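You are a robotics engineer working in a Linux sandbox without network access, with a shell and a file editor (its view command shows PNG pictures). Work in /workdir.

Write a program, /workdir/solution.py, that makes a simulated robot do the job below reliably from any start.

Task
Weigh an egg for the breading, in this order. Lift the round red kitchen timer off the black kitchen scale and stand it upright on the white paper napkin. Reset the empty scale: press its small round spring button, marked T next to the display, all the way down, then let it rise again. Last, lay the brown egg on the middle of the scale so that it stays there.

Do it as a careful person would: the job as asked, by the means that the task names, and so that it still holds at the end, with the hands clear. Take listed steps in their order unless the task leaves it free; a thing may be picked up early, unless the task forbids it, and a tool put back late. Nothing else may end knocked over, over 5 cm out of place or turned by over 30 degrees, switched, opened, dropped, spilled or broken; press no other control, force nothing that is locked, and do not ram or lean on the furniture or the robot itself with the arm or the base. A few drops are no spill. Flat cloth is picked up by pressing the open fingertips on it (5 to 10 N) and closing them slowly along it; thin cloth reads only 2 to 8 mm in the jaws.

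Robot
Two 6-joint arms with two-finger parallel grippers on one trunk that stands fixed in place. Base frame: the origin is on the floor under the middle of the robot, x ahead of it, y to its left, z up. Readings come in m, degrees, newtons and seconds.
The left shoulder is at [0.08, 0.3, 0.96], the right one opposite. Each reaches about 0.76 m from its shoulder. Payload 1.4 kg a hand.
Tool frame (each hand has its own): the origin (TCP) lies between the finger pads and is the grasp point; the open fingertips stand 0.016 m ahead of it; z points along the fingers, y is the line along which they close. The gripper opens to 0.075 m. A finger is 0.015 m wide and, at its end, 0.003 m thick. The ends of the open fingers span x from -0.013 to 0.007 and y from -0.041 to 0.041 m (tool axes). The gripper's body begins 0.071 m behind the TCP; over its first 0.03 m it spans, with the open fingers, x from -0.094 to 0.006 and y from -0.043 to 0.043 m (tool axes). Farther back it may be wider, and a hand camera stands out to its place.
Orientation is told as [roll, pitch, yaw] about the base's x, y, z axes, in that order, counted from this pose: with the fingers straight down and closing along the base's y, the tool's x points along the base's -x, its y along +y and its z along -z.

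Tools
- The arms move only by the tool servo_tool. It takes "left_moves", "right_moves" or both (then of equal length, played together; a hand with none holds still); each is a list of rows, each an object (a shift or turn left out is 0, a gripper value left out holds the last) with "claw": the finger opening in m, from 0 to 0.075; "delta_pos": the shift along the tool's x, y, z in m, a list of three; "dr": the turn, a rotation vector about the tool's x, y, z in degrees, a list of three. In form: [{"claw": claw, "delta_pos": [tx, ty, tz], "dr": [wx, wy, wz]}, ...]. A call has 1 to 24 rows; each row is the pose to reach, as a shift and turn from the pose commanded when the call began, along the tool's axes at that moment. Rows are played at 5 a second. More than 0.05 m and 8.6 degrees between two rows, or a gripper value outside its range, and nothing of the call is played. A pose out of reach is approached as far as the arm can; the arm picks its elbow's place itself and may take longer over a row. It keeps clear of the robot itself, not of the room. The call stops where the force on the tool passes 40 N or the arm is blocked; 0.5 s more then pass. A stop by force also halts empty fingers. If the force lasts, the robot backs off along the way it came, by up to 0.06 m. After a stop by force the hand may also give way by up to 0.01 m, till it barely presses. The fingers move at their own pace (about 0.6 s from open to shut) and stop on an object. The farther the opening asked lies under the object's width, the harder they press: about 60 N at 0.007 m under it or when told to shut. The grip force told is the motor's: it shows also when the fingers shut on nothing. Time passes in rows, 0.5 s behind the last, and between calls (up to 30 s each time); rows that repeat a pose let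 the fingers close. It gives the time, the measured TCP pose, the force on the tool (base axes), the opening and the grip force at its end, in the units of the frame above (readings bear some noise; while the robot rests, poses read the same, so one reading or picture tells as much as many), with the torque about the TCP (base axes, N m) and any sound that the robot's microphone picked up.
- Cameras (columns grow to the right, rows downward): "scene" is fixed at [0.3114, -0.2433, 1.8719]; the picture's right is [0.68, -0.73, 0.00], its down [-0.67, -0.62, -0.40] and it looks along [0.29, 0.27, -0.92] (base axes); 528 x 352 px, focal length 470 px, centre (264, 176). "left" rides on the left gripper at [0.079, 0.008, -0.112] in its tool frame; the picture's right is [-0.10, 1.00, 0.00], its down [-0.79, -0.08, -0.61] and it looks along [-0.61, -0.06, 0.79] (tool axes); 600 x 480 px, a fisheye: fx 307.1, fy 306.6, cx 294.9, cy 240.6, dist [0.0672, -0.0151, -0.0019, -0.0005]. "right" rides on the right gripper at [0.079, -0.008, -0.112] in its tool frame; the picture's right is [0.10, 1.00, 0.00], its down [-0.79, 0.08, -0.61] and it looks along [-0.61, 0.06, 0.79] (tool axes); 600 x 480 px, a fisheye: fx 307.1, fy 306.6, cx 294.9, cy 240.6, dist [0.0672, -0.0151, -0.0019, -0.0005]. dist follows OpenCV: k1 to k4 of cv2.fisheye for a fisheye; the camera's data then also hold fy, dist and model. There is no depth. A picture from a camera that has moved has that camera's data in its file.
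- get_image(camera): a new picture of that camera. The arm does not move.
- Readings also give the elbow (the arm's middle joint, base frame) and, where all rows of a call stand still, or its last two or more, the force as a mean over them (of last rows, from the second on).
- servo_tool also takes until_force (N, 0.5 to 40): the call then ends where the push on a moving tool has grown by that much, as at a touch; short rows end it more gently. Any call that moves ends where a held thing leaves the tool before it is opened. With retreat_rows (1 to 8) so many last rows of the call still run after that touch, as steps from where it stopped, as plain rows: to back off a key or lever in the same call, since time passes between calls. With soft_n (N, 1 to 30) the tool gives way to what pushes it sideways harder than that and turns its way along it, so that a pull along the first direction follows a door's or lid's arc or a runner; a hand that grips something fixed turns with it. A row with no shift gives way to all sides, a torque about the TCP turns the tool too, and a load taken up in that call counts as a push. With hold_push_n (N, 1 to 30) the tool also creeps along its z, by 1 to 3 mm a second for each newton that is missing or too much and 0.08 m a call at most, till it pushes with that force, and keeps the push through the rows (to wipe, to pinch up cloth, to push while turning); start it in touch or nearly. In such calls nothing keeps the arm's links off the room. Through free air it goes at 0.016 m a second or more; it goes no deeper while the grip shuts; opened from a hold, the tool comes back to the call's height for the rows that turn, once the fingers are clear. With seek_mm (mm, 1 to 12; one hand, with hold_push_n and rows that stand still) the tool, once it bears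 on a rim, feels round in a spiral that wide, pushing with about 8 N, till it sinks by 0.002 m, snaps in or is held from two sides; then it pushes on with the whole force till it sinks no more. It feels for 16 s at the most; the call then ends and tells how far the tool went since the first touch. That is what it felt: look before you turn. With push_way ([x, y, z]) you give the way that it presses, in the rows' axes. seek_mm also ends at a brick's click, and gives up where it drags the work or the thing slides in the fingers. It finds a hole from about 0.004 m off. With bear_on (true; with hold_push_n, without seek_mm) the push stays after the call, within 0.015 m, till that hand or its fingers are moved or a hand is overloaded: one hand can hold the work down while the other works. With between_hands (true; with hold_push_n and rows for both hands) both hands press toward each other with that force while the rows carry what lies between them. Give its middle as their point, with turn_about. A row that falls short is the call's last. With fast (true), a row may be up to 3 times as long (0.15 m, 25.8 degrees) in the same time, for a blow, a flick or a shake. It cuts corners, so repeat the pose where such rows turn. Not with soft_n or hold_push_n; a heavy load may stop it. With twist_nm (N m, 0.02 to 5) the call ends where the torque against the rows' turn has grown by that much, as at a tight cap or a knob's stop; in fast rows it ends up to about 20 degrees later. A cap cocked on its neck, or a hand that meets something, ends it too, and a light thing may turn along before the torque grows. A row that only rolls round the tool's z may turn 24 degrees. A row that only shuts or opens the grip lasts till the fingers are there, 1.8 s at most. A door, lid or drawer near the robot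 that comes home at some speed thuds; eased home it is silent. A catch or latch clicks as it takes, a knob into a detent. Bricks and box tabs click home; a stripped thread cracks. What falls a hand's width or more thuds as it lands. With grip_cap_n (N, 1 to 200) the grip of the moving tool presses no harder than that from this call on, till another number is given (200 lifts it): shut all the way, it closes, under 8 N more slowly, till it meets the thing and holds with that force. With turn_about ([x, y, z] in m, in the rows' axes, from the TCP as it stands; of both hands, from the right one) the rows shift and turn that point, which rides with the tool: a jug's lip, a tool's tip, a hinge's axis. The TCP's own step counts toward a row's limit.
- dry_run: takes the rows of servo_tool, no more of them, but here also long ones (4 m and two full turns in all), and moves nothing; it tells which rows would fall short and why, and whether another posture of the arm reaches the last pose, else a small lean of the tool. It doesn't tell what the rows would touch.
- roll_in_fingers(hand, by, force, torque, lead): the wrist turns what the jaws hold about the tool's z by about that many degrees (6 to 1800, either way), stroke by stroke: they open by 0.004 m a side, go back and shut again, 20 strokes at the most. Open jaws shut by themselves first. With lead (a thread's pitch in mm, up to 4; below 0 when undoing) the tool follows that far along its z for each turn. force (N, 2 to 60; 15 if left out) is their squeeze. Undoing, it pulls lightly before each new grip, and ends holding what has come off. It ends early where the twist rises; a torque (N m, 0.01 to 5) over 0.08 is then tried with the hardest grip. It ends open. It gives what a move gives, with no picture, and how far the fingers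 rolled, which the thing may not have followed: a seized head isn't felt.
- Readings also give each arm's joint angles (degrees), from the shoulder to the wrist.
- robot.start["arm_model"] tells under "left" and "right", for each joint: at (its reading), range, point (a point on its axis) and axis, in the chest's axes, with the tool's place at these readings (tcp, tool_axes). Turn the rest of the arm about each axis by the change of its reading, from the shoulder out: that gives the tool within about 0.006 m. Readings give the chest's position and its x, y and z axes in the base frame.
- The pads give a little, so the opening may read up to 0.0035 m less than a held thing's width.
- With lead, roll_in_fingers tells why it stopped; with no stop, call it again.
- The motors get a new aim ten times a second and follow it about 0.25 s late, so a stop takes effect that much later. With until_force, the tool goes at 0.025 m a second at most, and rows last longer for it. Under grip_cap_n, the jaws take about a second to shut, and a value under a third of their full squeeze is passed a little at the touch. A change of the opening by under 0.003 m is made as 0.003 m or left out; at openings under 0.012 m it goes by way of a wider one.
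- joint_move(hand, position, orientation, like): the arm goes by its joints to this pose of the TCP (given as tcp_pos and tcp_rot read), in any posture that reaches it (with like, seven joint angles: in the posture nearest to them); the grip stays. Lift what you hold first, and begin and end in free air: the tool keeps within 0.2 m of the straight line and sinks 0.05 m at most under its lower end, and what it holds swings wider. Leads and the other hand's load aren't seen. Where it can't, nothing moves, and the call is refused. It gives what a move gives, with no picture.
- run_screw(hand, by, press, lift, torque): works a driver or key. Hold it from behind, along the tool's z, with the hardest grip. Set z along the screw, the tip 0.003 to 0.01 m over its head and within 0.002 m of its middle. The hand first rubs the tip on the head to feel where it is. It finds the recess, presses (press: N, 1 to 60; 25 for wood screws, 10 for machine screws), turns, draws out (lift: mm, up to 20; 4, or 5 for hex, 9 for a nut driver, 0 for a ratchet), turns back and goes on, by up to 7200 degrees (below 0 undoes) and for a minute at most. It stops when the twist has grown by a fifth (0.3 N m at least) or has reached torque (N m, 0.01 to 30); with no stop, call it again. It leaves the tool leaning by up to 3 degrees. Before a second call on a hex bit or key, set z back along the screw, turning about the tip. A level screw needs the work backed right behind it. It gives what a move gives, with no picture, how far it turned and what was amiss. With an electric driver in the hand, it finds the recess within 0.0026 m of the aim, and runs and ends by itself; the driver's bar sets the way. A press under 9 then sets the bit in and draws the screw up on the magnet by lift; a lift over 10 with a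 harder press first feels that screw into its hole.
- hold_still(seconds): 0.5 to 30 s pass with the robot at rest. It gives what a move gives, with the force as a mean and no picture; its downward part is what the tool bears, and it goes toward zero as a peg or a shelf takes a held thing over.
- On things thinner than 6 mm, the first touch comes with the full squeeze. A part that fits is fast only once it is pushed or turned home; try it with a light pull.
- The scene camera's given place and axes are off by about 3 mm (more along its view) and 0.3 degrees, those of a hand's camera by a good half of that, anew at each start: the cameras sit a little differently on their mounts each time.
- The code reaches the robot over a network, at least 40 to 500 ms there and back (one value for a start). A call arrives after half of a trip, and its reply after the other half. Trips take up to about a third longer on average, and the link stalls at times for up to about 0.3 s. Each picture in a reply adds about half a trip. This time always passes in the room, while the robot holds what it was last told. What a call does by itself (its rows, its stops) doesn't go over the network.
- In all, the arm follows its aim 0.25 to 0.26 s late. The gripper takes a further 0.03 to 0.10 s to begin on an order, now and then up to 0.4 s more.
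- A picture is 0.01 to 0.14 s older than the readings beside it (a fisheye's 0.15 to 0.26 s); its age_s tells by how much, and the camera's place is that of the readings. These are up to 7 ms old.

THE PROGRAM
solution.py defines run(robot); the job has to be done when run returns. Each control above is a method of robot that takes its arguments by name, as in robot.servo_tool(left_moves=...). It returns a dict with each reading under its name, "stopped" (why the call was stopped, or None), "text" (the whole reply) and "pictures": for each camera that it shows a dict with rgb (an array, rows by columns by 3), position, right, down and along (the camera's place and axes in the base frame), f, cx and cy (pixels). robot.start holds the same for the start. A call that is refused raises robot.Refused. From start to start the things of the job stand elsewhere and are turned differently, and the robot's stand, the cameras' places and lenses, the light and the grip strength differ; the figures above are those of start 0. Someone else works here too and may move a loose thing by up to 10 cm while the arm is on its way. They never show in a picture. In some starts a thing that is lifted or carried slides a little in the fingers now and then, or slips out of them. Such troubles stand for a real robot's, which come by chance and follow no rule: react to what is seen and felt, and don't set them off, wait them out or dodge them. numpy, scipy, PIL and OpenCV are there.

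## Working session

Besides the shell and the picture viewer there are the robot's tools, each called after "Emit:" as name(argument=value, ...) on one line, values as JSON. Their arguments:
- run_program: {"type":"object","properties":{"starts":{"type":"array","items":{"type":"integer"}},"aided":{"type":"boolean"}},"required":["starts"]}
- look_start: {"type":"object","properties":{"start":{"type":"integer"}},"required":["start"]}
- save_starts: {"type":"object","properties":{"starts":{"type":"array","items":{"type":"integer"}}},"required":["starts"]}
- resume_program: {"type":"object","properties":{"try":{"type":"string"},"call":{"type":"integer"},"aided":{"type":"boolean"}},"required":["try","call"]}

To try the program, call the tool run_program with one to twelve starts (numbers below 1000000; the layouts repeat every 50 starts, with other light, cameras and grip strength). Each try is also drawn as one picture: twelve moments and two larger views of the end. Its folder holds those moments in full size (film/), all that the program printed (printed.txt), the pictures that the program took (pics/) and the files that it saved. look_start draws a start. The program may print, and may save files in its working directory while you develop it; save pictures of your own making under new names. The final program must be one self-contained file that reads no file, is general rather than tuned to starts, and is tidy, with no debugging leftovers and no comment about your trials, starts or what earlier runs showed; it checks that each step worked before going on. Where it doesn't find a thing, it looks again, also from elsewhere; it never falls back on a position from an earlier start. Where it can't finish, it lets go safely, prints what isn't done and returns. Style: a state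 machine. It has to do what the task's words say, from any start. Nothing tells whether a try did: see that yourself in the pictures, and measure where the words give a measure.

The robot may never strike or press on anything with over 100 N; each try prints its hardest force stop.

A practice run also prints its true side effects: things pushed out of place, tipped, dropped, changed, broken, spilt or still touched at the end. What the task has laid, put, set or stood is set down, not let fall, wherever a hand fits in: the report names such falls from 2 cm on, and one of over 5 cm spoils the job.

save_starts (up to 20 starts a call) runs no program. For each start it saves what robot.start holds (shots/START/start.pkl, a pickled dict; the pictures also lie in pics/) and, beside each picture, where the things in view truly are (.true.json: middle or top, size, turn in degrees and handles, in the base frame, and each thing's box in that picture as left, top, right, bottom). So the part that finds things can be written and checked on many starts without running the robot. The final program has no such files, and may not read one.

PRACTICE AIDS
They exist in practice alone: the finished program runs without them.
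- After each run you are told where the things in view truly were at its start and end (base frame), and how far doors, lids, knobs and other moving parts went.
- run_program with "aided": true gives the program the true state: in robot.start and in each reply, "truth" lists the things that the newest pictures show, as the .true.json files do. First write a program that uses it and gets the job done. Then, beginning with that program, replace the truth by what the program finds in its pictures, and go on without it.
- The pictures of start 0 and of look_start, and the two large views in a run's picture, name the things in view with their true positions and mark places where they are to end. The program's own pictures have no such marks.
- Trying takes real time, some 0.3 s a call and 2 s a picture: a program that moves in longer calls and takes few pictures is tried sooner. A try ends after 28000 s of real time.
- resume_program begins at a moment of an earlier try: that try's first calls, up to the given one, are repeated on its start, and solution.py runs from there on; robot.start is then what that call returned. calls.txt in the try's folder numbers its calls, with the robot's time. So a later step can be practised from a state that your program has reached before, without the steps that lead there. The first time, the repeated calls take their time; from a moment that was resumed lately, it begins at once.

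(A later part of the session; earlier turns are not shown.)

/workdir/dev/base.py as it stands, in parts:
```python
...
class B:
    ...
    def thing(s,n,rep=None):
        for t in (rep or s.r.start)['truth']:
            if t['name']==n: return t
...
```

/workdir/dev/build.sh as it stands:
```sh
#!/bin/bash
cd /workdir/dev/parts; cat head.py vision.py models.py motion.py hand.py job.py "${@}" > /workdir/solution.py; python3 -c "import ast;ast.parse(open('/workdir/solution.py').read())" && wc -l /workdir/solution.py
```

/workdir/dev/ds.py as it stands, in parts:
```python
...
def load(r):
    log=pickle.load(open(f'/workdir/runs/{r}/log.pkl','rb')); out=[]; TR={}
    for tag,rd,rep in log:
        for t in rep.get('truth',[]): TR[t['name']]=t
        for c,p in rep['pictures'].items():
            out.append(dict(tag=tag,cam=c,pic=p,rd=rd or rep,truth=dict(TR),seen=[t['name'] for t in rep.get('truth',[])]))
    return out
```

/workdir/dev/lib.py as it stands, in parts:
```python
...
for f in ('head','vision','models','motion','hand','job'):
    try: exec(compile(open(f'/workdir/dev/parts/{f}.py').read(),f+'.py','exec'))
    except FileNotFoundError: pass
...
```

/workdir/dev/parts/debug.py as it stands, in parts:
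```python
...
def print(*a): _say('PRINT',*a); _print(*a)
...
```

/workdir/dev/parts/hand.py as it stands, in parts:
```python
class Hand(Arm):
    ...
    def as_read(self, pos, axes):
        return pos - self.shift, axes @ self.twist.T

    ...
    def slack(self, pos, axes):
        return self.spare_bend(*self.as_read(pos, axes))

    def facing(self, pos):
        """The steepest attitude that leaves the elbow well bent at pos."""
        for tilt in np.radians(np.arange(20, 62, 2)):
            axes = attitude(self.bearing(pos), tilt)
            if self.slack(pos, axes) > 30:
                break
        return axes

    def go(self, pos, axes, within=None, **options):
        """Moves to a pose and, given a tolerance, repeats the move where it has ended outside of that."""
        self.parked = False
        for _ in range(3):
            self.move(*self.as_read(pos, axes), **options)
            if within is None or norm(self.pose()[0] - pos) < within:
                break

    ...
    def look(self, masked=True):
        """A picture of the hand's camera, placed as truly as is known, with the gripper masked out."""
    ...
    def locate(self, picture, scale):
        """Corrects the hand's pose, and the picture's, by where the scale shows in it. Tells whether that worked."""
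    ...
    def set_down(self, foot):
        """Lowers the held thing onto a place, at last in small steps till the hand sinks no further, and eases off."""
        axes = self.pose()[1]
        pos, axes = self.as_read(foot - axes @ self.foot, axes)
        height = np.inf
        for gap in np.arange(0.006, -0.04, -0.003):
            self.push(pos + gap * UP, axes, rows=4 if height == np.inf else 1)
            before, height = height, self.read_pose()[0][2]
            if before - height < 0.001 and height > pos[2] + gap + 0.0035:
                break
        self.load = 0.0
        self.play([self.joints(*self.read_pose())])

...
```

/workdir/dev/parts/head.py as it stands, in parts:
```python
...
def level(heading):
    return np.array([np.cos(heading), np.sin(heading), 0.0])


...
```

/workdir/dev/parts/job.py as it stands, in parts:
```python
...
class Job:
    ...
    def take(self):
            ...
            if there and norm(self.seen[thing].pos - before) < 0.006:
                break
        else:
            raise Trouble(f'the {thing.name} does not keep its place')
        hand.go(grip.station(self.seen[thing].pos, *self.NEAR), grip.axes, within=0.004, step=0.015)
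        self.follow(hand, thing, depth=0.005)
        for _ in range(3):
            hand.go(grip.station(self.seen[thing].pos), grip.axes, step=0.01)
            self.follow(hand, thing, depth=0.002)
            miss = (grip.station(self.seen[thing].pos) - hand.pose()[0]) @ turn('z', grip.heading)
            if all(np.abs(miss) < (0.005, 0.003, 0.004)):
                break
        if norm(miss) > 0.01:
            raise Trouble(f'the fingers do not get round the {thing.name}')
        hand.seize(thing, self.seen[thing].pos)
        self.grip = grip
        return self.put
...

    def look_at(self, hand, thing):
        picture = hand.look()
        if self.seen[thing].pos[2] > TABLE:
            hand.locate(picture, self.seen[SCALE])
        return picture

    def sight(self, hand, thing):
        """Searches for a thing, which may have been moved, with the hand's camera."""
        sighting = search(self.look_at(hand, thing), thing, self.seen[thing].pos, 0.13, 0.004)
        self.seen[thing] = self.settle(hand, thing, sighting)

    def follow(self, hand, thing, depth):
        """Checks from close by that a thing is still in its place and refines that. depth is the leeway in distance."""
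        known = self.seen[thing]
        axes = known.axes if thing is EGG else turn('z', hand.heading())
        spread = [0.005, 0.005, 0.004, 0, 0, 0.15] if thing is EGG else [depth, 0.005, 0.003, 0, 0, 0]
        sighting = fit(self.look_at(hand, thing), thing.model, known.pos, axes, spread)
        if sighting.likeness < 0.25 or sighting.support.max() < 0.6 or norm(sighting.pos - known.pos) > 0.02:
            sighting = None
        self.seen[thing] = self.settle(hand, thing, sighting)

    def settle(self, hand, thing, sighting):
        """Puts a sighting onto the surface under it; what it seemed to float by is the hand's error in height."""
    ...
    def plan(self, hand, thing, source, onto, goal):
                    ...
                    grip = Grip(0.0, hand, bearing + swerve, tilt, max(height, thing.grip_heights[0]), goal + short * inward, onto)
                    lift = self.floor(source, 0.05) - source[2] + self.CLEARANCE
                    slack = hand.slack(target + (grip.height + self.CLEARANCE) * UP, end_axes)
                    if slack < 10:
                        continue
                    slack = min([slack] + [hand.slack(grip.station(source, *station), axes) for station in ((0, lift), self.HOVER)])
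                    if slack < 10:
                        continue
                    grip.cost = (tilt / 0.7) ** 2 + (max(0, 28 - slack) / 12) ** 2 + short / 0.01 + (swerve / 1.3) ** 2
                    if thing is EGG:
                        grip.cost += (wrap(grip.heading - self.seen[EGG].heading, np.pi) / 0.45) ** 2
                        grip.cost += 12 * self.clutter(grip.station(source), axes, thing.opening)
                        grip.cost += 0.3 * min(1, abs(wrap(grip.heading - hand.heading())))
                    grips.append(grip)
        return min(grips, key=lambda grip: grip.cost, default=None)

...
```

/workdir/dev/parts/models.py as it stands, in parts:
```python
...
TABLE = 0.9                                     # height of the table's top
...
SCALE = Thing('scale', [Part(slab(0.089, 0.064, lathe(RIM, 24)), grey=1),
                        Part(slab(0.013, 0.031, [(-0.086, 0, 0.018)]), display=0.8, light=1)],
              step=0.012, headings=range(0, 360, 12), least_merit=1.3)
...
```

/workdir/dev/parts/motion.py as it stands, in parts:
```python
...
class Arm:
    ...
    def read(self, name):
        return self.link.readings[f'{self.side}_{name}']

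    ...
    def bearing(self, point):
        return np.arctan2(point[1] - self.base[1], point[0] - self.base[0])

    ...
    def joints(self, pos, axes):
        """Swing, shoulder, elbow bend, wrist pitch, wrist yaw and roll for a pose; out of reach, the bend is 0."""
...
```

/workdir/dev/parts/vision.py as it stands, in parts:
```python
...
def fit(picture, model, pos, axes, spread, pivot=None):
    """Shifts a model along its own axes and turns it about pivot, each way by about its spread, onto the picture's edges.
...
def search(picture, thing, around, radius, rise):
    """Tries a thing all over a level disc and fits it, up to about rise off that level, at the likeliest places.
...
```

Emit:
run_program(starts=[0,1], aided=true)

```text
start 0: the program ran to its end; ended at 127 s after 83 calls; force stops 0; side effects: none; picture: runs/010_start0/film.png
truly, at the start (base frame, m): kitchen timer middle [0.61, 0.0, 0.935], turned -90.0 degrees; paper napkin middle [0.568, -0.222, 0.901], its own corners [[0.479, -0.19, 0.9], [0.56, -0.316, 0.9], [0.56, -0.316, 0.901], [0.479, -0.19, 0.901]], 54% lying open; kitchen scale tare button middle [0.504, -0.055, 0.919], slid to -0.0 (shut 0.0, open 0.002); egg middle [0.521, 0.318, 0.921], turned 60.0 degrees; kitchen scale pan top [0.608, 0.0, 0.918], turned -90.0 degrees; kitchen scale middle [0.59, 0.0, 0.909], turned -90.0 degrees; small ramekin middle [0.695, 0.475, 0.923], turned -90.0 degrees; dial middle [0.61, 0.0, 0.966], turned to 0.0 degrees (shut 0.0, open 355.0)
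truly, at the end (base frame, m): kitchen timer middle [0.567, -0.222, 0.918], turned -109.0 degrees; paper napkin middle [0.568, -0.222, 0.901], its own corners [[0.479, -0.19, 0.9], [0.56, -0.316, 0.9], [0.56, -0.316, 0.901], [0.479, -0.19, 0.901]], 54% lying open; kitchen scale tare button middle [0.504, -0.055, 0.919], slid to -0.0 (shut 0.0, open 0.002); egg middle [0.609, -0.003, 0.937], turned -24.0 degrees; kitchen scale pan top [0.608, 0.0, 0.918], turned -90.0 degrees; dial middle [0.567, -0.222, 0.949], turned to 0.0 degrees (shut 0.0, open 355.0)
truly, parts that move: kitchen scale tare button slides from 0 (shut) to 2 (open) mm: -0 at the start, -0 to 2 on the way, -0 at the end; dial turns from 0 (shut) to 355 (open) degrees: 0 at the start, 0 to 0 on the way, 0 at the end
The job is done.
su take pu su tare su take pu su co su

start 1: the program ran to its end; ended at 134 s after 93 calls; force stops 0; side effects: none; picture: runs/010_start1/film.png
truly, at the start (base frame, m): kitchen timer middle [0.61, 0.0, 0.935], turned -90.0 degrees; paper napkin middle [0.568, -0.222, 0.901], its own corners [[0.479, -0.19, 0.9], [0.56, -0.316, 0.9], [0.56, -0.316, 0.901], [0.479, -0.19, 0.901]], 54% lying open; kitchen scale tare button middle [0.504, -0.055, 0.919], slid to -0.0 (shut 0.0, open 0.002); egg middle [0.634, 0.274, 0.921], turned 153.0 degrees; kitchen scale pan top [0.608, 0.0, 0.918], turned -90.0 degrees; kitchen scale middle [0.59, 0.0, 0.909], turned -90.0 degrees; small ramekin middle [0.695, 0.475, 0.923], turned -90.0 degrees; dial middle [0.61, 0.0, 0.966], turned to 0.0 degrees (shut 0.0, open 355.0)
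truly, at the end (base frame, m): kitchen timer middle [0.566, -0.228, 0.918], turned -109.0 degrees; paper napkin middle [0.568, -0.222, 0.901], its own corners [[0.479, -0.19, 0.9], [0.56, -0.316, 0.9], [0.56, -0.316, 0.901], [0.479, -0.19, 0.901]], 54% lying open; kitchen scale tare button middle [0.504, -0.055, 0.919], slid to -0.0 (shut 0.0, open 0.002); egg middle [0.602, 0.001, 0.938], turned 146.0 degrees; kitchen scale pan top [0.608, 0.0, 0.918], turned -90.0 degrees; dial middle [0.566, -0.228, 0.949], turned to 0.0 degrees (shut 0.0, open 355.0)
truly, parts that move: kitchen scale tare button slides from 0 (shut) to 2 (open) mm: -0 at the start, -0 to 2 on the way, -0 at the end; dial turns from 0 (shut) to 355 (open) degrees: 0 at the start, 0 to 0 on the way, 0 at the end
The job is done.
su take pu su tare su take pu su co su
```

```bash
cd /workdir; sed -n 10,200p runs/010_start1/trace.txt | cut -c1-200 | head -120
```

```text
STATE take 10.3
    grip right cost1.4 hd29 tilt48 h0.022 goal[0.0, 0.0, 0.0] napkin
  #6 t15.1 go right [0.446, -0.354, 1.03] err[0.4, -1.5, 1.1] bend47 tilt14 hd-8 op0.0749 
    mount [3.3, -0.2, -1.8] [0.4502, -0.3561, 1.0302] hd172 like0.00 sup[63, 68] n[38, 38]
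  #8 t18.4 go right [0.502, -0.045, 1.035] err[2.2, 1.8, 0.7] bend33 tilt34 hd29 op0.0749 
    locate True shift[-1.8, -0.4, 1.0] twist[1.6, 0.8, -2.7] [0.5904, 0.0099, 0.9006] hd-0 like0.82 sup[90, 100] n[136, 42]
    grip right cost1.3 hd29 tilt46 h0.022 goal[0.0, 0.0, 0.0] napkin
  #10 t20.5 go right [0.558, -0.026, 1.01] err[-0.4, -0.2, -1.7] bend47 tilt46 hd29 op0.0749 
    locate True shift[-3.2, 3.3, 0.1] twist[1.4, 1.5, -3.1] [0.5917, 0.0014, 0.9014] hd0 like0.57 sup[81, 100] n[129, 55]
    search timer [0.5745, -0.0139, 0.9179] hd0 like0.86 sup[91, 88, 84, 77] n[54, 26, 25, 84] timer@[0.556, -0.027, 0.935] y-89.0 t0
    grip right cost0.9 hd29 tilt38 h0.022 goal[0.0, 0.0, 0.0] napkin
  #12 t22.6 go right [0.522, -0.043, 1.01] err[-1.1, -0.8, -3.9] bend49 tilt37 hd29 op0.0749 
    locate True shift[-3.2, 1.9, -0.3] twist[1.5, 1.4, -3.0] [0.5886, 0.0062, 0.9003] hd1 like0.64 sup[87, 98] n[149, 47]
    search timer [0.5457, -0.029, 0.9187] hd0 like0.94 sup[90, 84, 80, 77] n[51, 25, 25, 78] timer@[0.546, -0.032, 0.935] y-90.0 t0
    grip right cost0.6 hd29 tilt30 h0.022 goal[0.0, 0.0, 0.0] napkin
  #14 t24.1 go right [0.493, -0.058, 1.01] err[0.7, 0.7, 3.5] bend42 tilt30 hd29 op0.0749 
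    locate True shift[-1.5, -0.1, 2.2] twist[1.8, 0.9, -2.9] [0.5859, 0.0069, 0.8958] hd1 like0.65 sup[96, 98] n[125, 40]
    search timer [0.544, -0.0299, 0.9201] hd0 like0.96 sup[89, 86, 76, 100] n[45, 21, 21, 66] timer@[0.546, -0.032, 0.935] y-90.0 t0
    grip right cost0.6 hd29 tilt30 h0.022 goal[0.0, 0.0, 0.0] napkin
    locate True shift[-2.2, -1.0, 1.7] twist[1.6, 0.9, -2.9] [0.5902, 0.0051, 0.8985] hd1 like0.65 sup[96, 98] n[125, 40]
    search timer [0.5434, -0.0303, 0.9203] hd0 like0.96 sup[89, 90, 76, 98] n[44, 21, 21, 66] timer@[0.546, -0.032, 0.935] y-90.0 t0
  #18 t28.1 go right [0.504, -0.052, 0.952] err[-0.2, -1.0, 0.6] bend54 tilt30 hd29 op0.0749 
    locate True shift[-2.7, -3.0, 0.9] twist[2.2, 0.7, -3.0] [0.5889, 0.0073, 0.8983] hd1 like0.25 sup[84, 77] n[103, 38]
    follow [0.5452, -0.0291, 0.9191] hd29 like0.86 sup[91, 82, 91, 68] n[47, 22, 22, 78] timer@[0.546, -0.032, 0.935] y-90.0 t0
  #20 t30.5 go right [0.545, -0.029, 0.94] err[0.0, 1.1, 1.6] bend28 tilt30 hd29 op0.0749 
    locate True shift[-1.0, -1.1, 0.9] twist[2.2, -0.8, -3.2] [0.5863, 0.002, 0.8976] hd1 like0.49 sup[70, 100] n[161, 60]
    follow [0.5488, -0.0255, 0.9164] hd29 like0.68 sup[51, 97, 97, 59] n[62, 29, 29, 92] timer@[0.546, -0.032, 0.935] y-90.0 t0
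  #22 t31.8 go right [0.549, -0.025, 0.94] err[0.7, -1.5, 1.5] bend21 tilt30 hd29 op0.0749 
    locate True shift[-3.2, 1.4, 1.6] twist[2.3, -1.0, -3.5] [0.5912, 0.002, 0.9008] hd1 like0.51 sup[70, 98] n[162, 62]
    follow [0.5498, -0.0244, 0.9158] hd29 like0.70 sup[58, 97, 90, 45] n[64, 30, 30, 96] timer@[0.546, -0.032, 0.935] y-90.0 t0
    seize 0.0607 [10.6, -2.3, 22.8] timer@[0.545, -0.03, 0.935] y-89.0 t0
STATE put 33.5
  #27 t38.4 go right [0.547, -0.023, 0.959] err[-5.9, -4.2, -15.9] bend0 tilt27 hd29 op0.0607 timer@[0.538, -0.033, 0.941] y-89.0 t1
    load [11.3, 1.2, 16.4] [0.5379, -0.0279, 0.9233] [0.5381, -0.0275, 0.9231] hd29 like0.56 sup[83, 100, 100, 79] n[48, 23, 23, 62] timer@[0.538, -0.033, 0.941] y-89.0 t1
  #29 t42.1 go right [0.572, -0.218, 0.954] err[1.9, 3.1, -4.6] bend45 tilt30 hd10 op0.0607 timer@[0.569, -0.216, 0.941] y-109.0 t1
    load [10.9, 2.4, 24.5] [0.5762, -0.2123, 0.9226] [0.5762, -0.2123, 0.9226] hd10 like0.65 sup[68, 100, 100, 13] n[47, 22, 22, 62] timer@[0.569, -0.216, 0.941] y-109.0 t1
    search napkin [0.569, -0.2221, 0.9066] hd125 like0.70 sup[100] n[153] napkin@[0.568, -0.222, 0.901] yNone tNone
  #31 push err[1.2, -0.6, -1.0] z0.9345 F[0.8, 0.1, -2.3] timer@[0.563, -0.226, 0.93] y-109.0 t0
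  #32 push err[2.1, -0.7, 0.2] z0.9327 F[6.6, 1.4, -0.2] timer@[0.564, -0.227, 0.928] y-109.0 t0
  #33 push err[1.7, 0.5, -0.5] z0.929 F[12.2, 1.9, 1.1] timer@[0.563, -0.226, 0.924] y-109.0 t1
  #34 push err[1.4, -0.3, 0.0] z0.9265 F[3.2, 0.5, -1.2] timer@[0.563, -0.227, 0.922] y-109.0 t1
  #35 push err[2.0, -1.3, 1.0] z0.9245 F[5.8, 1.5, 0.1] timer@[0.564, -0.227, 0.92] y-109.0 t1
  #36 push err[3.5, 0.1, 2.7] z0.9232 F[8.0, 1.0, 0.5] timer@[0.566, -0.228, 0.919] y-109.0 t1
  #37 push err[4.1, -0.8, 5.6] z0.9231 F[9.2, 2.0, 3.2] timer@[0.566, -0.228, 0.919] y-109.0 t1
  #41 t53.8 go right [0.526, -0.234, 0.945] err[0.3, -0.2, 0.1] bend68 tilt31 hd9 op0.0749 
STATE survey 53.8
  #42 t55.7 go right [0.466, -0.242, 1.03] err[0.2, -1.2, 1.4] bend65 tilt32 hd9 op0.0749 
  #43 t59.1 go right [0.244, -0.484, 1.05] err[-1.7, 2.2, -1.0] bend76 tilt14 hd-45 op0.0749 
    search scale [0.5891, 0.0045, 0.9] hd1 like0.80 sup[100, 100] n[62, 24] scale@[0.59, 0.0, 0.909] y-90.0 t0
    search napkin [0.5702, -0.2173, 0.9] hd123 like0.80 sup[100] n[46] napkin@[0.568, -0.222, 0.901] yNone tNone
    search timer [0.5662, -0.2245, 0.9] hd0 like1.00 sup[100, 0, 27, 54] n[24, 12, 11, 24] timer@[0.566, -0.228, 0.918] y-109.0 t0
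STATE tare 59.1
  #45 t65.2 go right [0.455, -0.079, 1.03] err[4.0, 1.3, 1.0] bend40 tilt27 hd29 op0.0 
  #46 t67.2 go right [0.501, -0.053, 0.977] err[0.1, -0.4, 1.9] bend31 tilt26 hd29 op0.0 
    locate True shift[-1.4, -0.6, 1.7] twist[2.1, 1.1, -2.7] [0.5897, 0.0081, 0.8992] hd1 like0.75 sup[100, 100] n[118, 43]
  #48 t69.0 go right [0.501, -0.053, 0.947] err[0.4, -1.5, -0.6] bend48 tilt26 hd29 op0.0 
    locate True shift[-2.2, -2.8, 0.8] twist[2.3, 1.5, -2.8] [0.59, 0.007, 0.9018] hd1 like0.42 sup[98, 86] n[111, 44]
  #50 t70.0 go right [0.501, -0.053, 0.947] err[-1.1, 0.5, -1.6] bend49 tilt26 hd29 op0.0 
    locate True shift[-2.0, -3.0, -0.1] twist[2.3, 1.5, -2.9] [0.589, 0.0047, 0.9009] hd1 like0.38 sup[98, 73] n[111, 45]
     TEXT 52 heard: click
  #52 push err[1.1, -0.4, 6.7] z0.937 F[-5.1, -2.7, 3.0] 0.002
  #53 push err[0.8, 1.2, 15.4] z0.9367 F[3.9, 0.6, 9.3] 0.002
  #54 t74.8 go right [0.5, -0.053, 0.965] err[1.0, -0.5, -0.2] bend43 tilt26 hd29 op0.0 
STATE survey 74.8
  #55 t76.6 go right [0.444, -0.086, 1.03] err[-0.8, -0.6, -0.9] bend53 tilt26 hd30 op0.0 
  #56 t80.8 go right [0.244, -0.484, 1.05] err[-0.9, 1.1, 0.9] bend80 tilt15 hd-45 op0.0 
    search scale [0.5891, 0.0046, 0.9] hd1 like0.80 sup[100, 100] n[62, 24] scale@[0.59, 0.0, 0.909] y-90.0 t0
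    search napkin [0.5702, -0.2173, 0.9] hd123 like0.80 sup[100] n[46] napkin@[0.568, -0.222, 0.901] yNone tNone
    search timer [0.5661, -0.2245, 0.9] hd0 like1.00 sup[100, 0, 27, 54] n[24, 12, 11, 24] timer@[0.566, -0.228, 0.918] y-109.0 t0
    search egg [0.6325, 0.277, 0.9] hd141 like0.82 sup[100] n[24] egg@[0.634, 0.274, 0.921] y153.0 t0
STATE take 80.8
    grip left cost1.8 hd-32 tilt44 h0.023 goal[14.0, 0.0, 18.0] scale
  #58 t85.6 go left [0.446, 0.354, 1.03] err[-0.8, 0.5, -0.2] bend47 tilt14 hd8 op0.0749 
    mount [-2.1, 1.2, 0.5] [0.4434, 0.3533, 1.0298] hd-172 like0.00 sup[62, 62] n[40, 40]
  #60 t89.1 go left [0.502, 0.053, 1.035] err[4.7, -0.5, 0.3] bend30 tilt33 hd-29 op0.0749 
    locate True shift[-6.5, 13.4, -4.1] twist[2.6, 2.2, -3.7] [0.6027, -0.0057, 0.9078] hd-1 like0.97 sup[100, 100] n[129, 40]
    grip left cost1.6 hd-32 tilt46 h0.023 goal[14.0, 0.0, 18.0] scale
  #62 t92.2 go left [0.545, 0.308, 1.03] err[-0.3, -0.6, -0.4] bend66 tilt46 hd-32 op0.068 
  #63 t94.0 go left [0.582, 0.309, 0.993] err[1.0, -1.1, 2.5] bend62 tilt46 hd-32 op0.068 
    search egg [0.6355, 0.2841, 0.8976] hd-24 like0.68 sup[100] n[41] egg@[0.634, 0.274, 0.921] y153.0 t0
    grip left cost1.5 hd-22 tilt46 h0.023 goal[14.0, 0.0, 18.0] scale
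    search egg [0.6381, 0.2821, 0.8974] hd-16 like0.66 sup[100] n[40] egg@[0.634, 0.274, 0.921] y153.0 t0
  #67 t97.9 go left [0.596, 0.299, 0.935] err[-0.0, 1.3, -0.8] bend74 tilt46 hd-22 op0.068 
    follow [0.6346, 0.2816, 0.9057] hd-17 like0.60 sup[87] n[47] egg@[0.634, 0.274, 0.921] y153.0 t0
  #69 t100.1 go left [0.635, 0.282, 0.923] err[-0.3, 0.5, 0.6] bend60 tilt46 hd-21 op0.068 
    follow [0.6344, 0.2804, 0.9019] hd-17 like0.57 sup[95] n[62] egg@[0.634, 0.274, 0.921] y153.0 t0
    seize 0.0419 [15.7, -1.2, 15.6] egg@[0.632, 0.278, 0.92] y154.0 t12
STATE put 102.9
  #72 t104.4 go left [0.635, 0.282, 0.938] err[0.4, 0.8, -3.1] bend57 tilt46 hd-22 op0.0419 egg@[0.633, 0.278, 0.932] y154.0 t12
    load [18.1, 0.5, 13.8] [0.6325, 0.2839, 0.9125] [0.6328, 0.2831, 0.9124] hd-43 like0.53 sup[100] n[39] egg@[0.633, 0.278, 0.932] y154.0 t12
  #74 t107.3 go left [0.621, 0.141, 0.939] err[-0.3, 1.1, 1.6] bend54 tilt46 hd-25 op0.0419 egg@[0.62, 0.141, 0.936] y150.0 t11
    load [18.1, 0.7, 14.6] [0.619, 0.1436, 0.917] [0.62, 0.143, 0.8981] hd-29 like0.15 sup[6] n[56] egg@[0.62, 0.141, 0.936] y150.0 t11
  #76 t109.2 go left [0.62, 0.141, 0.957] err[0.3, 0.0, -1.7] bend51 tilt46 hd-25 op0.0419 egg@[0.62, 0.14, 0.951] y150.0 t11
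    load [17.3, 0.8, 15.2] [0.62, 0.1424, 0.9324] [0.6194, 0.1423, 0.9119] hd-28 like0.10 sup[7] n[59] egg@[0.62, 0.14, 0.951] y150.0 t11
  #78 t112.0 go left [0.604, 0.004, 0.957] err[-0.0, 0.1, 1.9] bend27 tilt46 hd-29 op0.0419 egg@[0.605, 0.006, 0.954] y146.0 t10
    load [17.8, 0.5, 15.5] [0.603, 0.0046, 0.9353] [0.6031, 0.0046, 0.9353] hd-32 like0.28 sup[100] n[40] egg@[0.606, 0.006, 0.954] y146.0 t10
    locate True shift[0.8, 17.4, -10.2] twist[2.8, 2.1, -3.3] [0.5816, 0.0004, 0.9035] hd1 like0.19 sup[96, 100] n[107, 34]
  #80 push err[-0.1, -0.8, -5.8] z0.952 F[5.7, -3.3, 0.5] egg@[0.598, 0.002, 0.939] y146.0 t10
  #81 push err[0.7, -1.1, -3.1] z0.9517 F[8.0, -3.9, 0.9] egg@[0.599, 0.001, 0.939] y146.0 t10
  #82 push err[1.2, -1.5, -0.5] z0.9513 F[6.4, -2.6, 1.3] egg@[0.599, 0.001, 0.938] y146.0 t10
  #83 push err[2.0, -1.9, 2.9] z0.9517 F[11.0, -5.8, 2.7] egg@[0.6, 0.0, 0.938] y146.0 t10
  #84 push err[3.2, -0.2, 5.3] z0.9511 F[2.8, -0.6, 1.6] egg@[0.601, 0.0, 0.938] y146.0 t11
  #88 t121.6 go left [0.568, 0.024, 0.969] err[0.1, 0.4, -3.9] bend53 tilt47 hd-29 op0.0749 
STATE survey 121.6
  #89 t123.4 go left [0.511, 0.055, 1.03] err[0.1, 0.3, -1.6] bend63 tilt47 hd-29 op0.0749 
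  #90 t127.7 go left [0.244, 0.484, 1.05] err[0.7, -1.6, -1.8] bend80 tilt14 hd45 op0.0749 
    search scale [0.5891, 0.0046, 0.9] hd1 like0.76 sup[100, 100] n[62, 24] scale@[0.59, 0.0, 0.909] y-90.0 t0
    search napkin [0.5703, -0.2173, 0.9] hd123 like0.80 sup[100] n[46] napkin@[0.568, -0.222, 0.901] yNone tNone
    search timer [0.5662, -0.2244, 0.9] hd0 like1.00 sup[100, 0, 27, 58] n[24, 12, 11, 24] timer@[0.566, -0.228, 0.918] y-109.0 t0
    search egg [0.6103, 0.0026, 0.9] hd-33 like0.84 sup[100] n[24] egg@[0.602, 0.001, 0.938] y146.0 t12
    search egg [0.6012, 0.002, 0.918] hd153 like0.86 sup[100] n[24] egg@[0.602, 0.001, 0.938] y146.0 t12
STATE confirm 127.7
STATE survey 133.6
    search scale [0.5891, 0.0045, 0.9] hd1 like0.76 sup[100, 100] n[62, 24] scale@[0.59, 0.0, 0.909] y-90.0 t0
    search napkin [0.5702, -0.2173, 0.9] hd123 like0.80 sup[100] n[46] napkin@[0.568, -0.222, 0.901] yNone tNone
    search timer [0.5661, -0.2245, 0.9] hd0 like1.00 sup[100, 0, 27, 54] n[24, 12, 11, 24] timer@[0.566, -0.228, 0.918] y-109.0 t0
    search egg [0.6103, 0.0026, 0.9] hd156 like0.83 sup[100] n[24] egg@[0.602, 0.001, 0.938] y146.0 t12
    search egg [0.6013, 0.002, 0.918] hd141 like0.85 sup[100] n[24] egg@[0.602, 0.001, 0.938] y146.0 t12
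PRINT The job is done.
```

View /workdir/runs/010_start1/film.png

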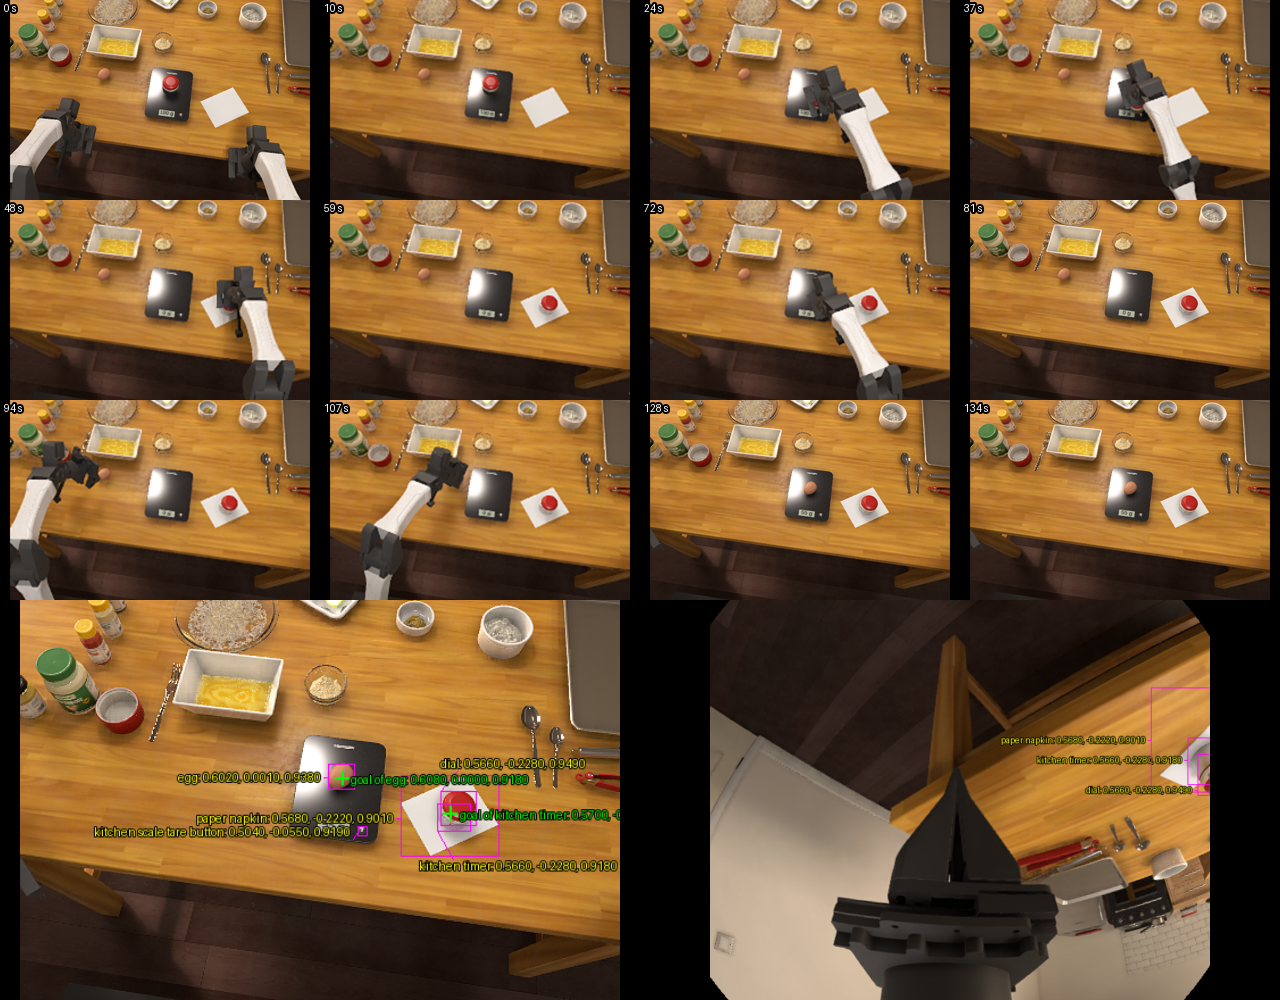

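```bash
cd /workdir; cat > dev/sub.py <<'EOF'
def sub(p,*pairs):
    p='/workdir/dev/parts/'+p+'.py'
    s=open(p).read()
    for a,b in pairs:
        assert s.count(a)==1,(p,a,s.count(a))
        s=s.replace(a,b)
    open(p,'w').write(s)
EOF
python3 - <<'EOF'
exec(open('dev/sub.py').read())
sub('hand',
('''        """Moves to a pose and, given a tolerance, repeats the move where it has ended outside of that."""
        self.parked = False
''','''        """Moves to a pose, stopping short of a stretched elbow. Given a tolerance, repeats a move that has missed it."""
        self.parked = False
        for _ in range(20):
            if self.joints(*self.as_read(pos, axes))[2] < np.radians(12):
                pos = pos - 0.002 * level(self.bearing(pos))
'''),
("            if self.slack(pos, axes) > 30:","            if self.slack(pos, axes) > 38:"),
("np.arange(0.006, -0.04, -0.003)","np.arange(0.008, -0.04, -0.003)"))
sub('job',
("(max(0, 28 - slack) / 12) ** 2","(max(0, 40 - slack) / 14) ** 2"),
('''    def look_at(self, hand, thing):
        picture = hand.look()
        if self.seen[thing].pos[2] > TABLE:
            hand.locate(picture, self.seen[SCALE])
        return picture

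''',''),
('''        sighting = search(self.look_at(hand, thing), thing, self.seen[thing].pos, 0.13, 0.004)
        self.seen[thing] = self.settle(hand, thing, sighting)
''','''        picture = hand.look()
        if self.seen[thing].pos[2] > TABLE:
            hand.locate(picture, self.seen[SCALE])
        self.seen[thing] = self.settle(hand, thing, search(picture, thing, self.seen[thing].pos, 0.13, 0.004))
'''),
("fit(self.look_at(hand, thing), thing.model","fit(hand.look(), thing.model"),
("self.follow(hand, thing, depth=0.002)","self.follow(hand, thing, depth=0)"))
EOF
dev/build.sh debug.py
cat > dev/sumr.py <<'EOF'
import sys,glob,re,pickle,numpy as np
for d in sorted(glob.glob(f'/workdir/runs/{sys.argv[1]}_*'),key=lambda s:int(s.split('start')[1])):
    try: L=open(d+'/trace.txt').read().split('\n')
    except FileNotFoundError: continue
    st,log=pickle.load(open(d+'/log.pkl','rb'))
    go=[l for l in L if ' go ' in l]
    bend=min(int(re.search(r'bend(-?\d+)',l).group(1)) for l in go)
    errs=[np.linalg.norm(eval(re.search(r'err(\[.*?\])',l).group(1))) for l in go]
    grips=[]; last=None
    for l in L:
        if l.startswith('    grip'): last=l.split()
        if l.startswith('    seize'): grips.append(f"{last[1][0]}:{last[4]}/{last[3]}/w{l.split()[1]}")
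    ev=[]
    # unheld moves of things, and slides
    prev={}
    for i,(c,a,r,T) in enumerate(log):
        for n,k in (('T','kitchen timer'),('E','egg'),('N','paper napkin'),('S','kitchen scale')):
            if k not in T: continue
            p=np.array(T[k]['centre'])
            if 'left_tcp_pos' in r: rd=r
            if i==0: continue
            dist=min(np.linalg.norm(np.array(rd[s+'_tcp_pos'])-p) for s in ('left','right'))
            if n in prev and np.linalg.norm(p-prev[n][0])>0.008 and min(dist,prev[n][1])>0.04: ev.append(f"{n}moved#{i+1}:{np.linalg.norm(p-prev[n][0])*1e3:.0f}@{prev[n][1]*1e3:.0f}>{dist*1e3:.0f}")
            prev[n]=(p,dist)
    loads=[eval(re.search(r'load (\[.*?\])',l).group(1)) for l in L if l.startswith('    load')]
    print(d.split('/')[-1],f'minbend{bend} maxerr{max(errs):.0f}',' '.join(grips),' '.join(ev))
    for l in L:
        if l.startswith('PRINT') and 'is done' not in l or 'TEXT' in l and 'heard: click' not in l: print('     ',l.strip()[:170])
EOF
python3 dev/sumr.py 010
```

```text
1035 /workdir/solution.py
010_start0 minbend23 maxerr5 r:tilt48/hd29/w0.0608 l:tilt46/hd53/w0.0419 
010_start1 minbend0 maxerr17 r:tilt30/hd29/w0.0607 l:tilt46/hd-22/w0.0419 Tmoved#10:60@152>72 Tmoved#12:11@72>76
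```

Emit:
run_program(starts=[2,3,6,9,12,18], aided=true)

```text
start 2: the program ran to its end; ended at 332 s after 200 calls; force stops 0; side effects: none; picture: runs/011_start2/film.png
truly, at the start (base frame, m): kitchen timer middle [0.66, -0.05, 0.935], turned -90.0 degrees; paper napkin middle [0.618, -0.272, 0.901], its own corners [[0.529, -0.24, 0.9], [0.61, -0.366, 0.9], [0.61, -0.366, 0.901], [0.529, -0.24, 0.901]], 54% lying open; kitchen scale tare button middle [0.554, -0.105, 0.919], slid to -0.0 (shut 0.0, open 0.002); egg middle [0.525, 0.24, 0.921], turned -162.0 degrees; kitchen scale pan top [0.658, -0.05, 0.918], turned -90.0 degrees; kitchen scale middle [0.64, -0.05, 0.909], turned -90.0 degrees; dial middle [0.66, -0.05, 0.966], turned to 0.0 degrees (shut 0.0, open 355.0)
truly, at the end (base frame, m): kitchen timer middle [0.618, -0.271, 0.918], turned -110.0 degrees; paper napkin middle [0.618, -0.272, 0.901], its own corners [[0.529, -0.24, 0.9], [0.61, -0.366, 0.9], [0.61, -0.366, 0.901], [0.529, -0.24, 0.901]], 54% lying open; kitchen scale tare button middle [0.554, -0.105, 0.919], slid to -0.0 (shut 0.0, open 0.002); egg middle [0.62, -0.016, 0.937], turned 148.0 degrees; kitchen scale pan top [0.658, -0.05, 0.918], turned -90.0 degrees; dial middle [0.618, -0.271, 0.949], turned to 0.0 degrees (shut 0.0, open 355.0)
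truly, parts that move: kitchen scale tare button slides from 0 (shut) to 2 (open) mm: -0 at the start, -0 to 2 on the way, -0 at the end; dial turns from 0 (shut) to 355 (open) degrees: 0 at the start, 0 to 0 on the way, 0 at the end
put: the scale has got out of reach
put: the scale has got out of reach
put: the scale has got out of reach
put: the scale has got out of reach
put: the scale has got out of reach
Not done: lay the egg on the scale
su take pu su tare su take pu re su take pu re su take pu re su take pu re su take pu re su take pu su gi

start 3: the program ran to its end; ended at 127 s after 76 calls; force stops 0; side effects: none; picture: runs/011_start3/film.png
truly, at the start (base frame, m): kitchen timer middle [0.56, 0.0, 0.935], turned -90.0 degrees; paper napkin middle [0.518, -0.222, 0.901], its own corners [[0.429, -0.19, 0.9], [0.51, -0.316, 0.9], [0.51, -0.316, 0.901], [0.429, -0.19, 0.901]], 54% lying open; kitchen scale tare button middle [0.454, -0.055, 0.919], slid to -0.0 (shut 0.0, open 0.002); egg middle [0.521, 0.133, 0.921], turned 55.0 degrees; kitchen scale pan top [0.558, 0.0, 0.918], turned -90.0 degrees; dial middle [0.56, 0.0, 0.966], turned to 0.0 degrees (shut 0.0, open 355.0); kitchen scale middle [0.54, 0.0, 0.909], turned -90.0 degrees; small ramekin middle [0.645, 0.475, 0.923], turned -90.0 degrees; rectangular dish middle [0.722, 0.253, 0.934], turned -90.0 degrees; fork middle [0.69, 0.395, 0.911], turned -4.0 degrees; tongs middle [0.639, -0.612, 0.915], turned -92.0 degrees
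truly, at the end (base frame, m): kitchen timer middle [0.518, -0.222, 0.918], turned -111.0 degrees; paper napkin middle [0.518, -0.222, 0.901], its own corners [[0.429, -0.19, 0.9], [0.51, -0.316, 0.9], [0.51, -0.316, 0.901], [0.429, -0.19, 0.901]], 54% lying open; kitchen scale tare button middle [0.454, -0.055, 0.919], slid to -0.0 (shut 0.0, open 0.002); egg middle [0.56, -0.003, 0.938], turned -21.0 degrees; kitchen scale pan top [0.558, 0.0, 0.918], turned -90.0 degrees; dial middle [0.518, -0.222, 0.949], turned to 0.0 degrees (shut 0.0, open 355.0); small ramekin middle [0.645, 0.475, 0.923], turned -90.0 degrees; tongs middle [0.639, -0.612, 0.915], turned -92.0 degrees
truly, parts that move: kitchen scale tare button slides from 0 (shut) to 2 (open) mm: -0 at the start, -0 to 2 on the way, -0 at the end; dial turns from 0 (shut) to 355 (open) degrees: 0 at the start, 0 to 0 on the way, 0 at the end
The job is done.
su take pu su tare su take pu su co su

start 6: the program ran to its end; ended at 152 s after 89 calls; force stops 0; side effects: none; picture: runs/011_start6/film.png
truly, at the start (base frame, m): kitchen timer middle [0.61, 0.0, 0.935], turned -90.0 degrees; paper napkin middle [0.568, -0.222, 0.901], its own corners [[0.479, -0.19, 0.9], [0.56, -0.316, 0.9], [0.56, -0.316, 0.901], [0.479, -0.19, 0.901]], 54% lying open; kitchen scale tare button middle [0.504, -0.055, 0.919], slid to -0.0 (shut 0.0, open 0.002); egg middle [0.517, 0.218, 0.921], turned 90.0 degrees; kitchen scale pan top [0.608, 0.0, 0.918], turned -90.0 degrees; kitchen scale middle [0.59, 0.0, 0.909], turned -90.0 degrees; small ramekin middle [0.695, 0.475, 0.923], turned -90.0 degrees; dial middle [0.61, 0.0, 0.966], turned to 0.0 degrees (shut 0.0, open 355.0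)
truly, at the end (base frame, m): kitchen timer middle [0.568, -0.223, 0.918], turned -110.0 degrees; paper napkin middle [0.568, -0.221, 0.901], its own corners [[0.479, -0.19, 0.9], [0.562, -0.315, 0.9], [0.563, -0.315, 0.901], [0.479, -0.19, 0.901]], 54% lying open; kitchen scale tare button middle [0.504, -0.055, 0.919], slid to -0.0 (shut 0.0, open 0.002); egg middle [0.593, -0.002, 0.937], turned 130.0 degrees; kitchen scale pan top [0.608, 0.0, 0.918], turned -90.0 degrees; dial middle [0.568, -0.223, 0.949], turned to 0.0 degrees (shut 0.0, open 355.0)
truly, parts that move: kitchen scale tare button slides from 0 (shut) to 2 (open) mm: -0 at the start, -0 to 2 on the way, -0 at the end; dial turns from 0 (shut) to 355 (open) degrees: 0 at the start, 0 to 0 on the way, 0 at the end
The job is done.
su take pu su tare su take pu su co su

start 9: the program ran to its end; ended at 150 s after 73 calls; force stops 0; side effects: none; picture: runs/011_start9/film.png
truly, at the start (base frame, m): kitchen timer middle [0.56, 0.1, 0.935], turned -90.0 degrees; paper napkin middle [0.518, -0.122, 0.901], its own corners [[0.429, -0.09, 0.9], [0.51, -0.216, 0.9], [0.51, -0.216, 0.901], [0.429, -0.09, 0.901]], 54% lying open; kitchen scale tare button middle [0.454, 0.045, 0.919], slid to -0.0 (shut 0.0, open 0.002); egg middle [0.507, 0.39, 0.921], turned 20.0 degrees; kitchen scale pan top [0.558, 0.1, 0.918], turned -90.0 degrees; dial middle [0.56, 0.1, 0.966], turned to 0.0 degrees (shut 0.0, open 355.0); kitchen scale middle [0.54, 0.1, 0.909], turned -90.0 degrees; tongs middle [0.639, -0.512, 0.915], turned -92.0 degrees; rectangular dish middle [0.722, 0.353, 0.934], turned -90.0 degrees; small ramekin middle [0.645, 0.575, 0.923], turned -90.0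 degrees
truly, at the end (base frame, m): kitchen timer middle [0.517, -0.116, 0.918], turned -110.0 degrees; paper napkin middle [0.518, -0.122, 0.901], its own corners [[0.429, -0.09, 0.9], [0.51, -0.216, 0.9], [0.51, -0.216, 0.901], [0.429, -0.09, 0.901]], 54% lying open; kitchen scale tare button middle [0.454, 0.045, 0.919], slid to -0.0 (shut 0.0, open 0.002); egg middle [0.56, 0.096, 0.939], turned -24.0 degrees; kitchen scale pan top [0.558, 0.1, 0.918], turned -90.0 degrees; tongs middle [0.639, -0.512, 0.915], turned -92.0 degrees; small ramekin middle [0.645, 0.575, 0.923], turned -90.0 degrees
truly, parts that move: kitchen scale tare button slides from 0 (shut) to 2 (open) mm: -0 at the start, -0 to 2 on the way, -0 at the end; dial turns from 0 (shut) to 355 (open) degrees: 0 at the start, 0 to 0 on the way, 0 at the end
The job is done.
su take pu su tare su take pu su co su

start 12: the program ran to its end; ended at 210 s after 112 calls; force stops 0; side effects: none; picture: runs/011_start12/film.png
truly, at the start (base frame, m): kitchen timer middle [0.61, 0.0, 0.935], turned -90.0 degrees; paper napkin middle [0.568, -0.222, 0.901], its own corners [[0.479, -0.19, 0.9], [0.56, -0.316, 0.9], [0.56, -0.316, 0.901], [0.479, -0.19, 0.901]], 54% lying open; kitchen scale tare button middle [0.504, -0.055, 0.919], slid to -0.0 (shut 0.0, open 0.002); egg middle [0.439, 0.26, 0.921], turned -94.0 degrees; kitchen scale pan top [0.608, 0.0, 0.918], turned -90.0 degrees; kitchen scale middle [0.59, 0.0, 0.909], turned -90.0 degrees; small ramekin middle [0.695, 0.475, 0.923], turned -90.0 degrees; dial middle [0.61, 0.0, 0.966], turned to 0.0 degrees (shut 0.0, open 355.0)
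truly, at the end (base frame, m): kitchen timer middle [0.568, -0.223, 0.918], turned -109.0 degrees; paper napkin middle [0.568, -0.222, 0.901], its own corners [[0.479, -0.19, 0.9], [0.56, -0.316, 0.9], [0.56, -0.316, 0.901], [0.479, -0.19, 0.901]], 54% lying open; kitchen scale tare button middle [0.504, -0.055, 0.919], slid to -0.0 (shut 0.0, open 0.002); egg middle [0.608, -0.006, 0.939], turned -57.0 degrees; kitchen scale pan top [0.608, 0.0, 0.918], turned -90.0 degrees; dial middle [0.568, -0.223, 0.949], turned to 0.0 degrees (shut 0.0, open 355.0)
truly, parts that move: kitchen scale tare button slides from 0 (shut) to 2 (open) mm: -0 at the start, -0 to 2 on the way, -0 at the end; dial turns from 0 (shut) to 355 (open) degrees: 0 at the start, 0 to 0 on the way, 0 at the end
take: the egg does not keep its place
The job is done.
su take pu su tare su take re su take pu su co su

start 18: the program ran to its end; ended at 149 s after 81 calls; force stops 0; side effects: none; picture: runs/011_start18/film.png
truly, at the start (base frame, m): kitchen timer middle [0.56, 0.1, 0.935], turned -90.0 degrees; paper napkin middle [0.518, -0.122, 0.901], its own corners [[0.429, -0.09, 0.9], [0.51, -0.216, 0.9], [0.51, -0.216, 0.901], [0.429, -0.09, 0.901]], 54% lying open; kitchen scale tare button middle [0.454, 0.045, 0.919], slid to -0.0 (shut 0.0, open 0.002); egg middle [0.39, 0.205, 0.921], turned -90.0 degrees; kitchen scale pan top [0.558, 0.1, 0.918], turned -90.0 degrees; dial middle [0.56, 0.1, 0.966], turned to 0.0 degrees (shut 0.0, open 355.0); kitchen scale middle [0.54, 0.1, 0.909], turned -90.0 degrees; tongs middle [0.639, -0.512, 0.915], turned -92.0 degrees; rectangular dish middle [0.722, 0.353, 0.934], turned -90.0 degrees
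truly, at the end (base frame, m): kitchen timer middle [0.517, -0.118, 0.918], turned -109.0 degrees; paper napkin middle [0.518, -0.122, 0.901], its own corners [[0.429, -0.09, 0.9], [0.51, -0.216, 0.9], [0.51, -0.216, 0.901], [0.429, -0.09, 0.901]], 54% lying open; kitchen scale tare button middle [0.454, 0.045, 0.919], slid to -0.0 (shut 0.0, open 0.002); egg middle [0.553, 0.097, 0.939], turned -119.0 degrees; kitchen scale pan top [0.558, 0.1, 0.918], turned -90.0 degrees; tongs middle [0.639, -0.512, 0.915], turned -92.0 degrees; small ramekin middle [0.645, 0.575, 0.923], turned -90.0 degrees
truly, parts that move: kitchen scale tare button slides from 0 (shut) to 2 (open) mm: -0 at the start, -0 to 2 on the way, -0 at the end; dial turns from 0 (shut) to 355 (open) degrees: 0 at the start, 0 to 0 on the way, 0 at the end
The job is done.
su take pu su tare su take pu su co su
```

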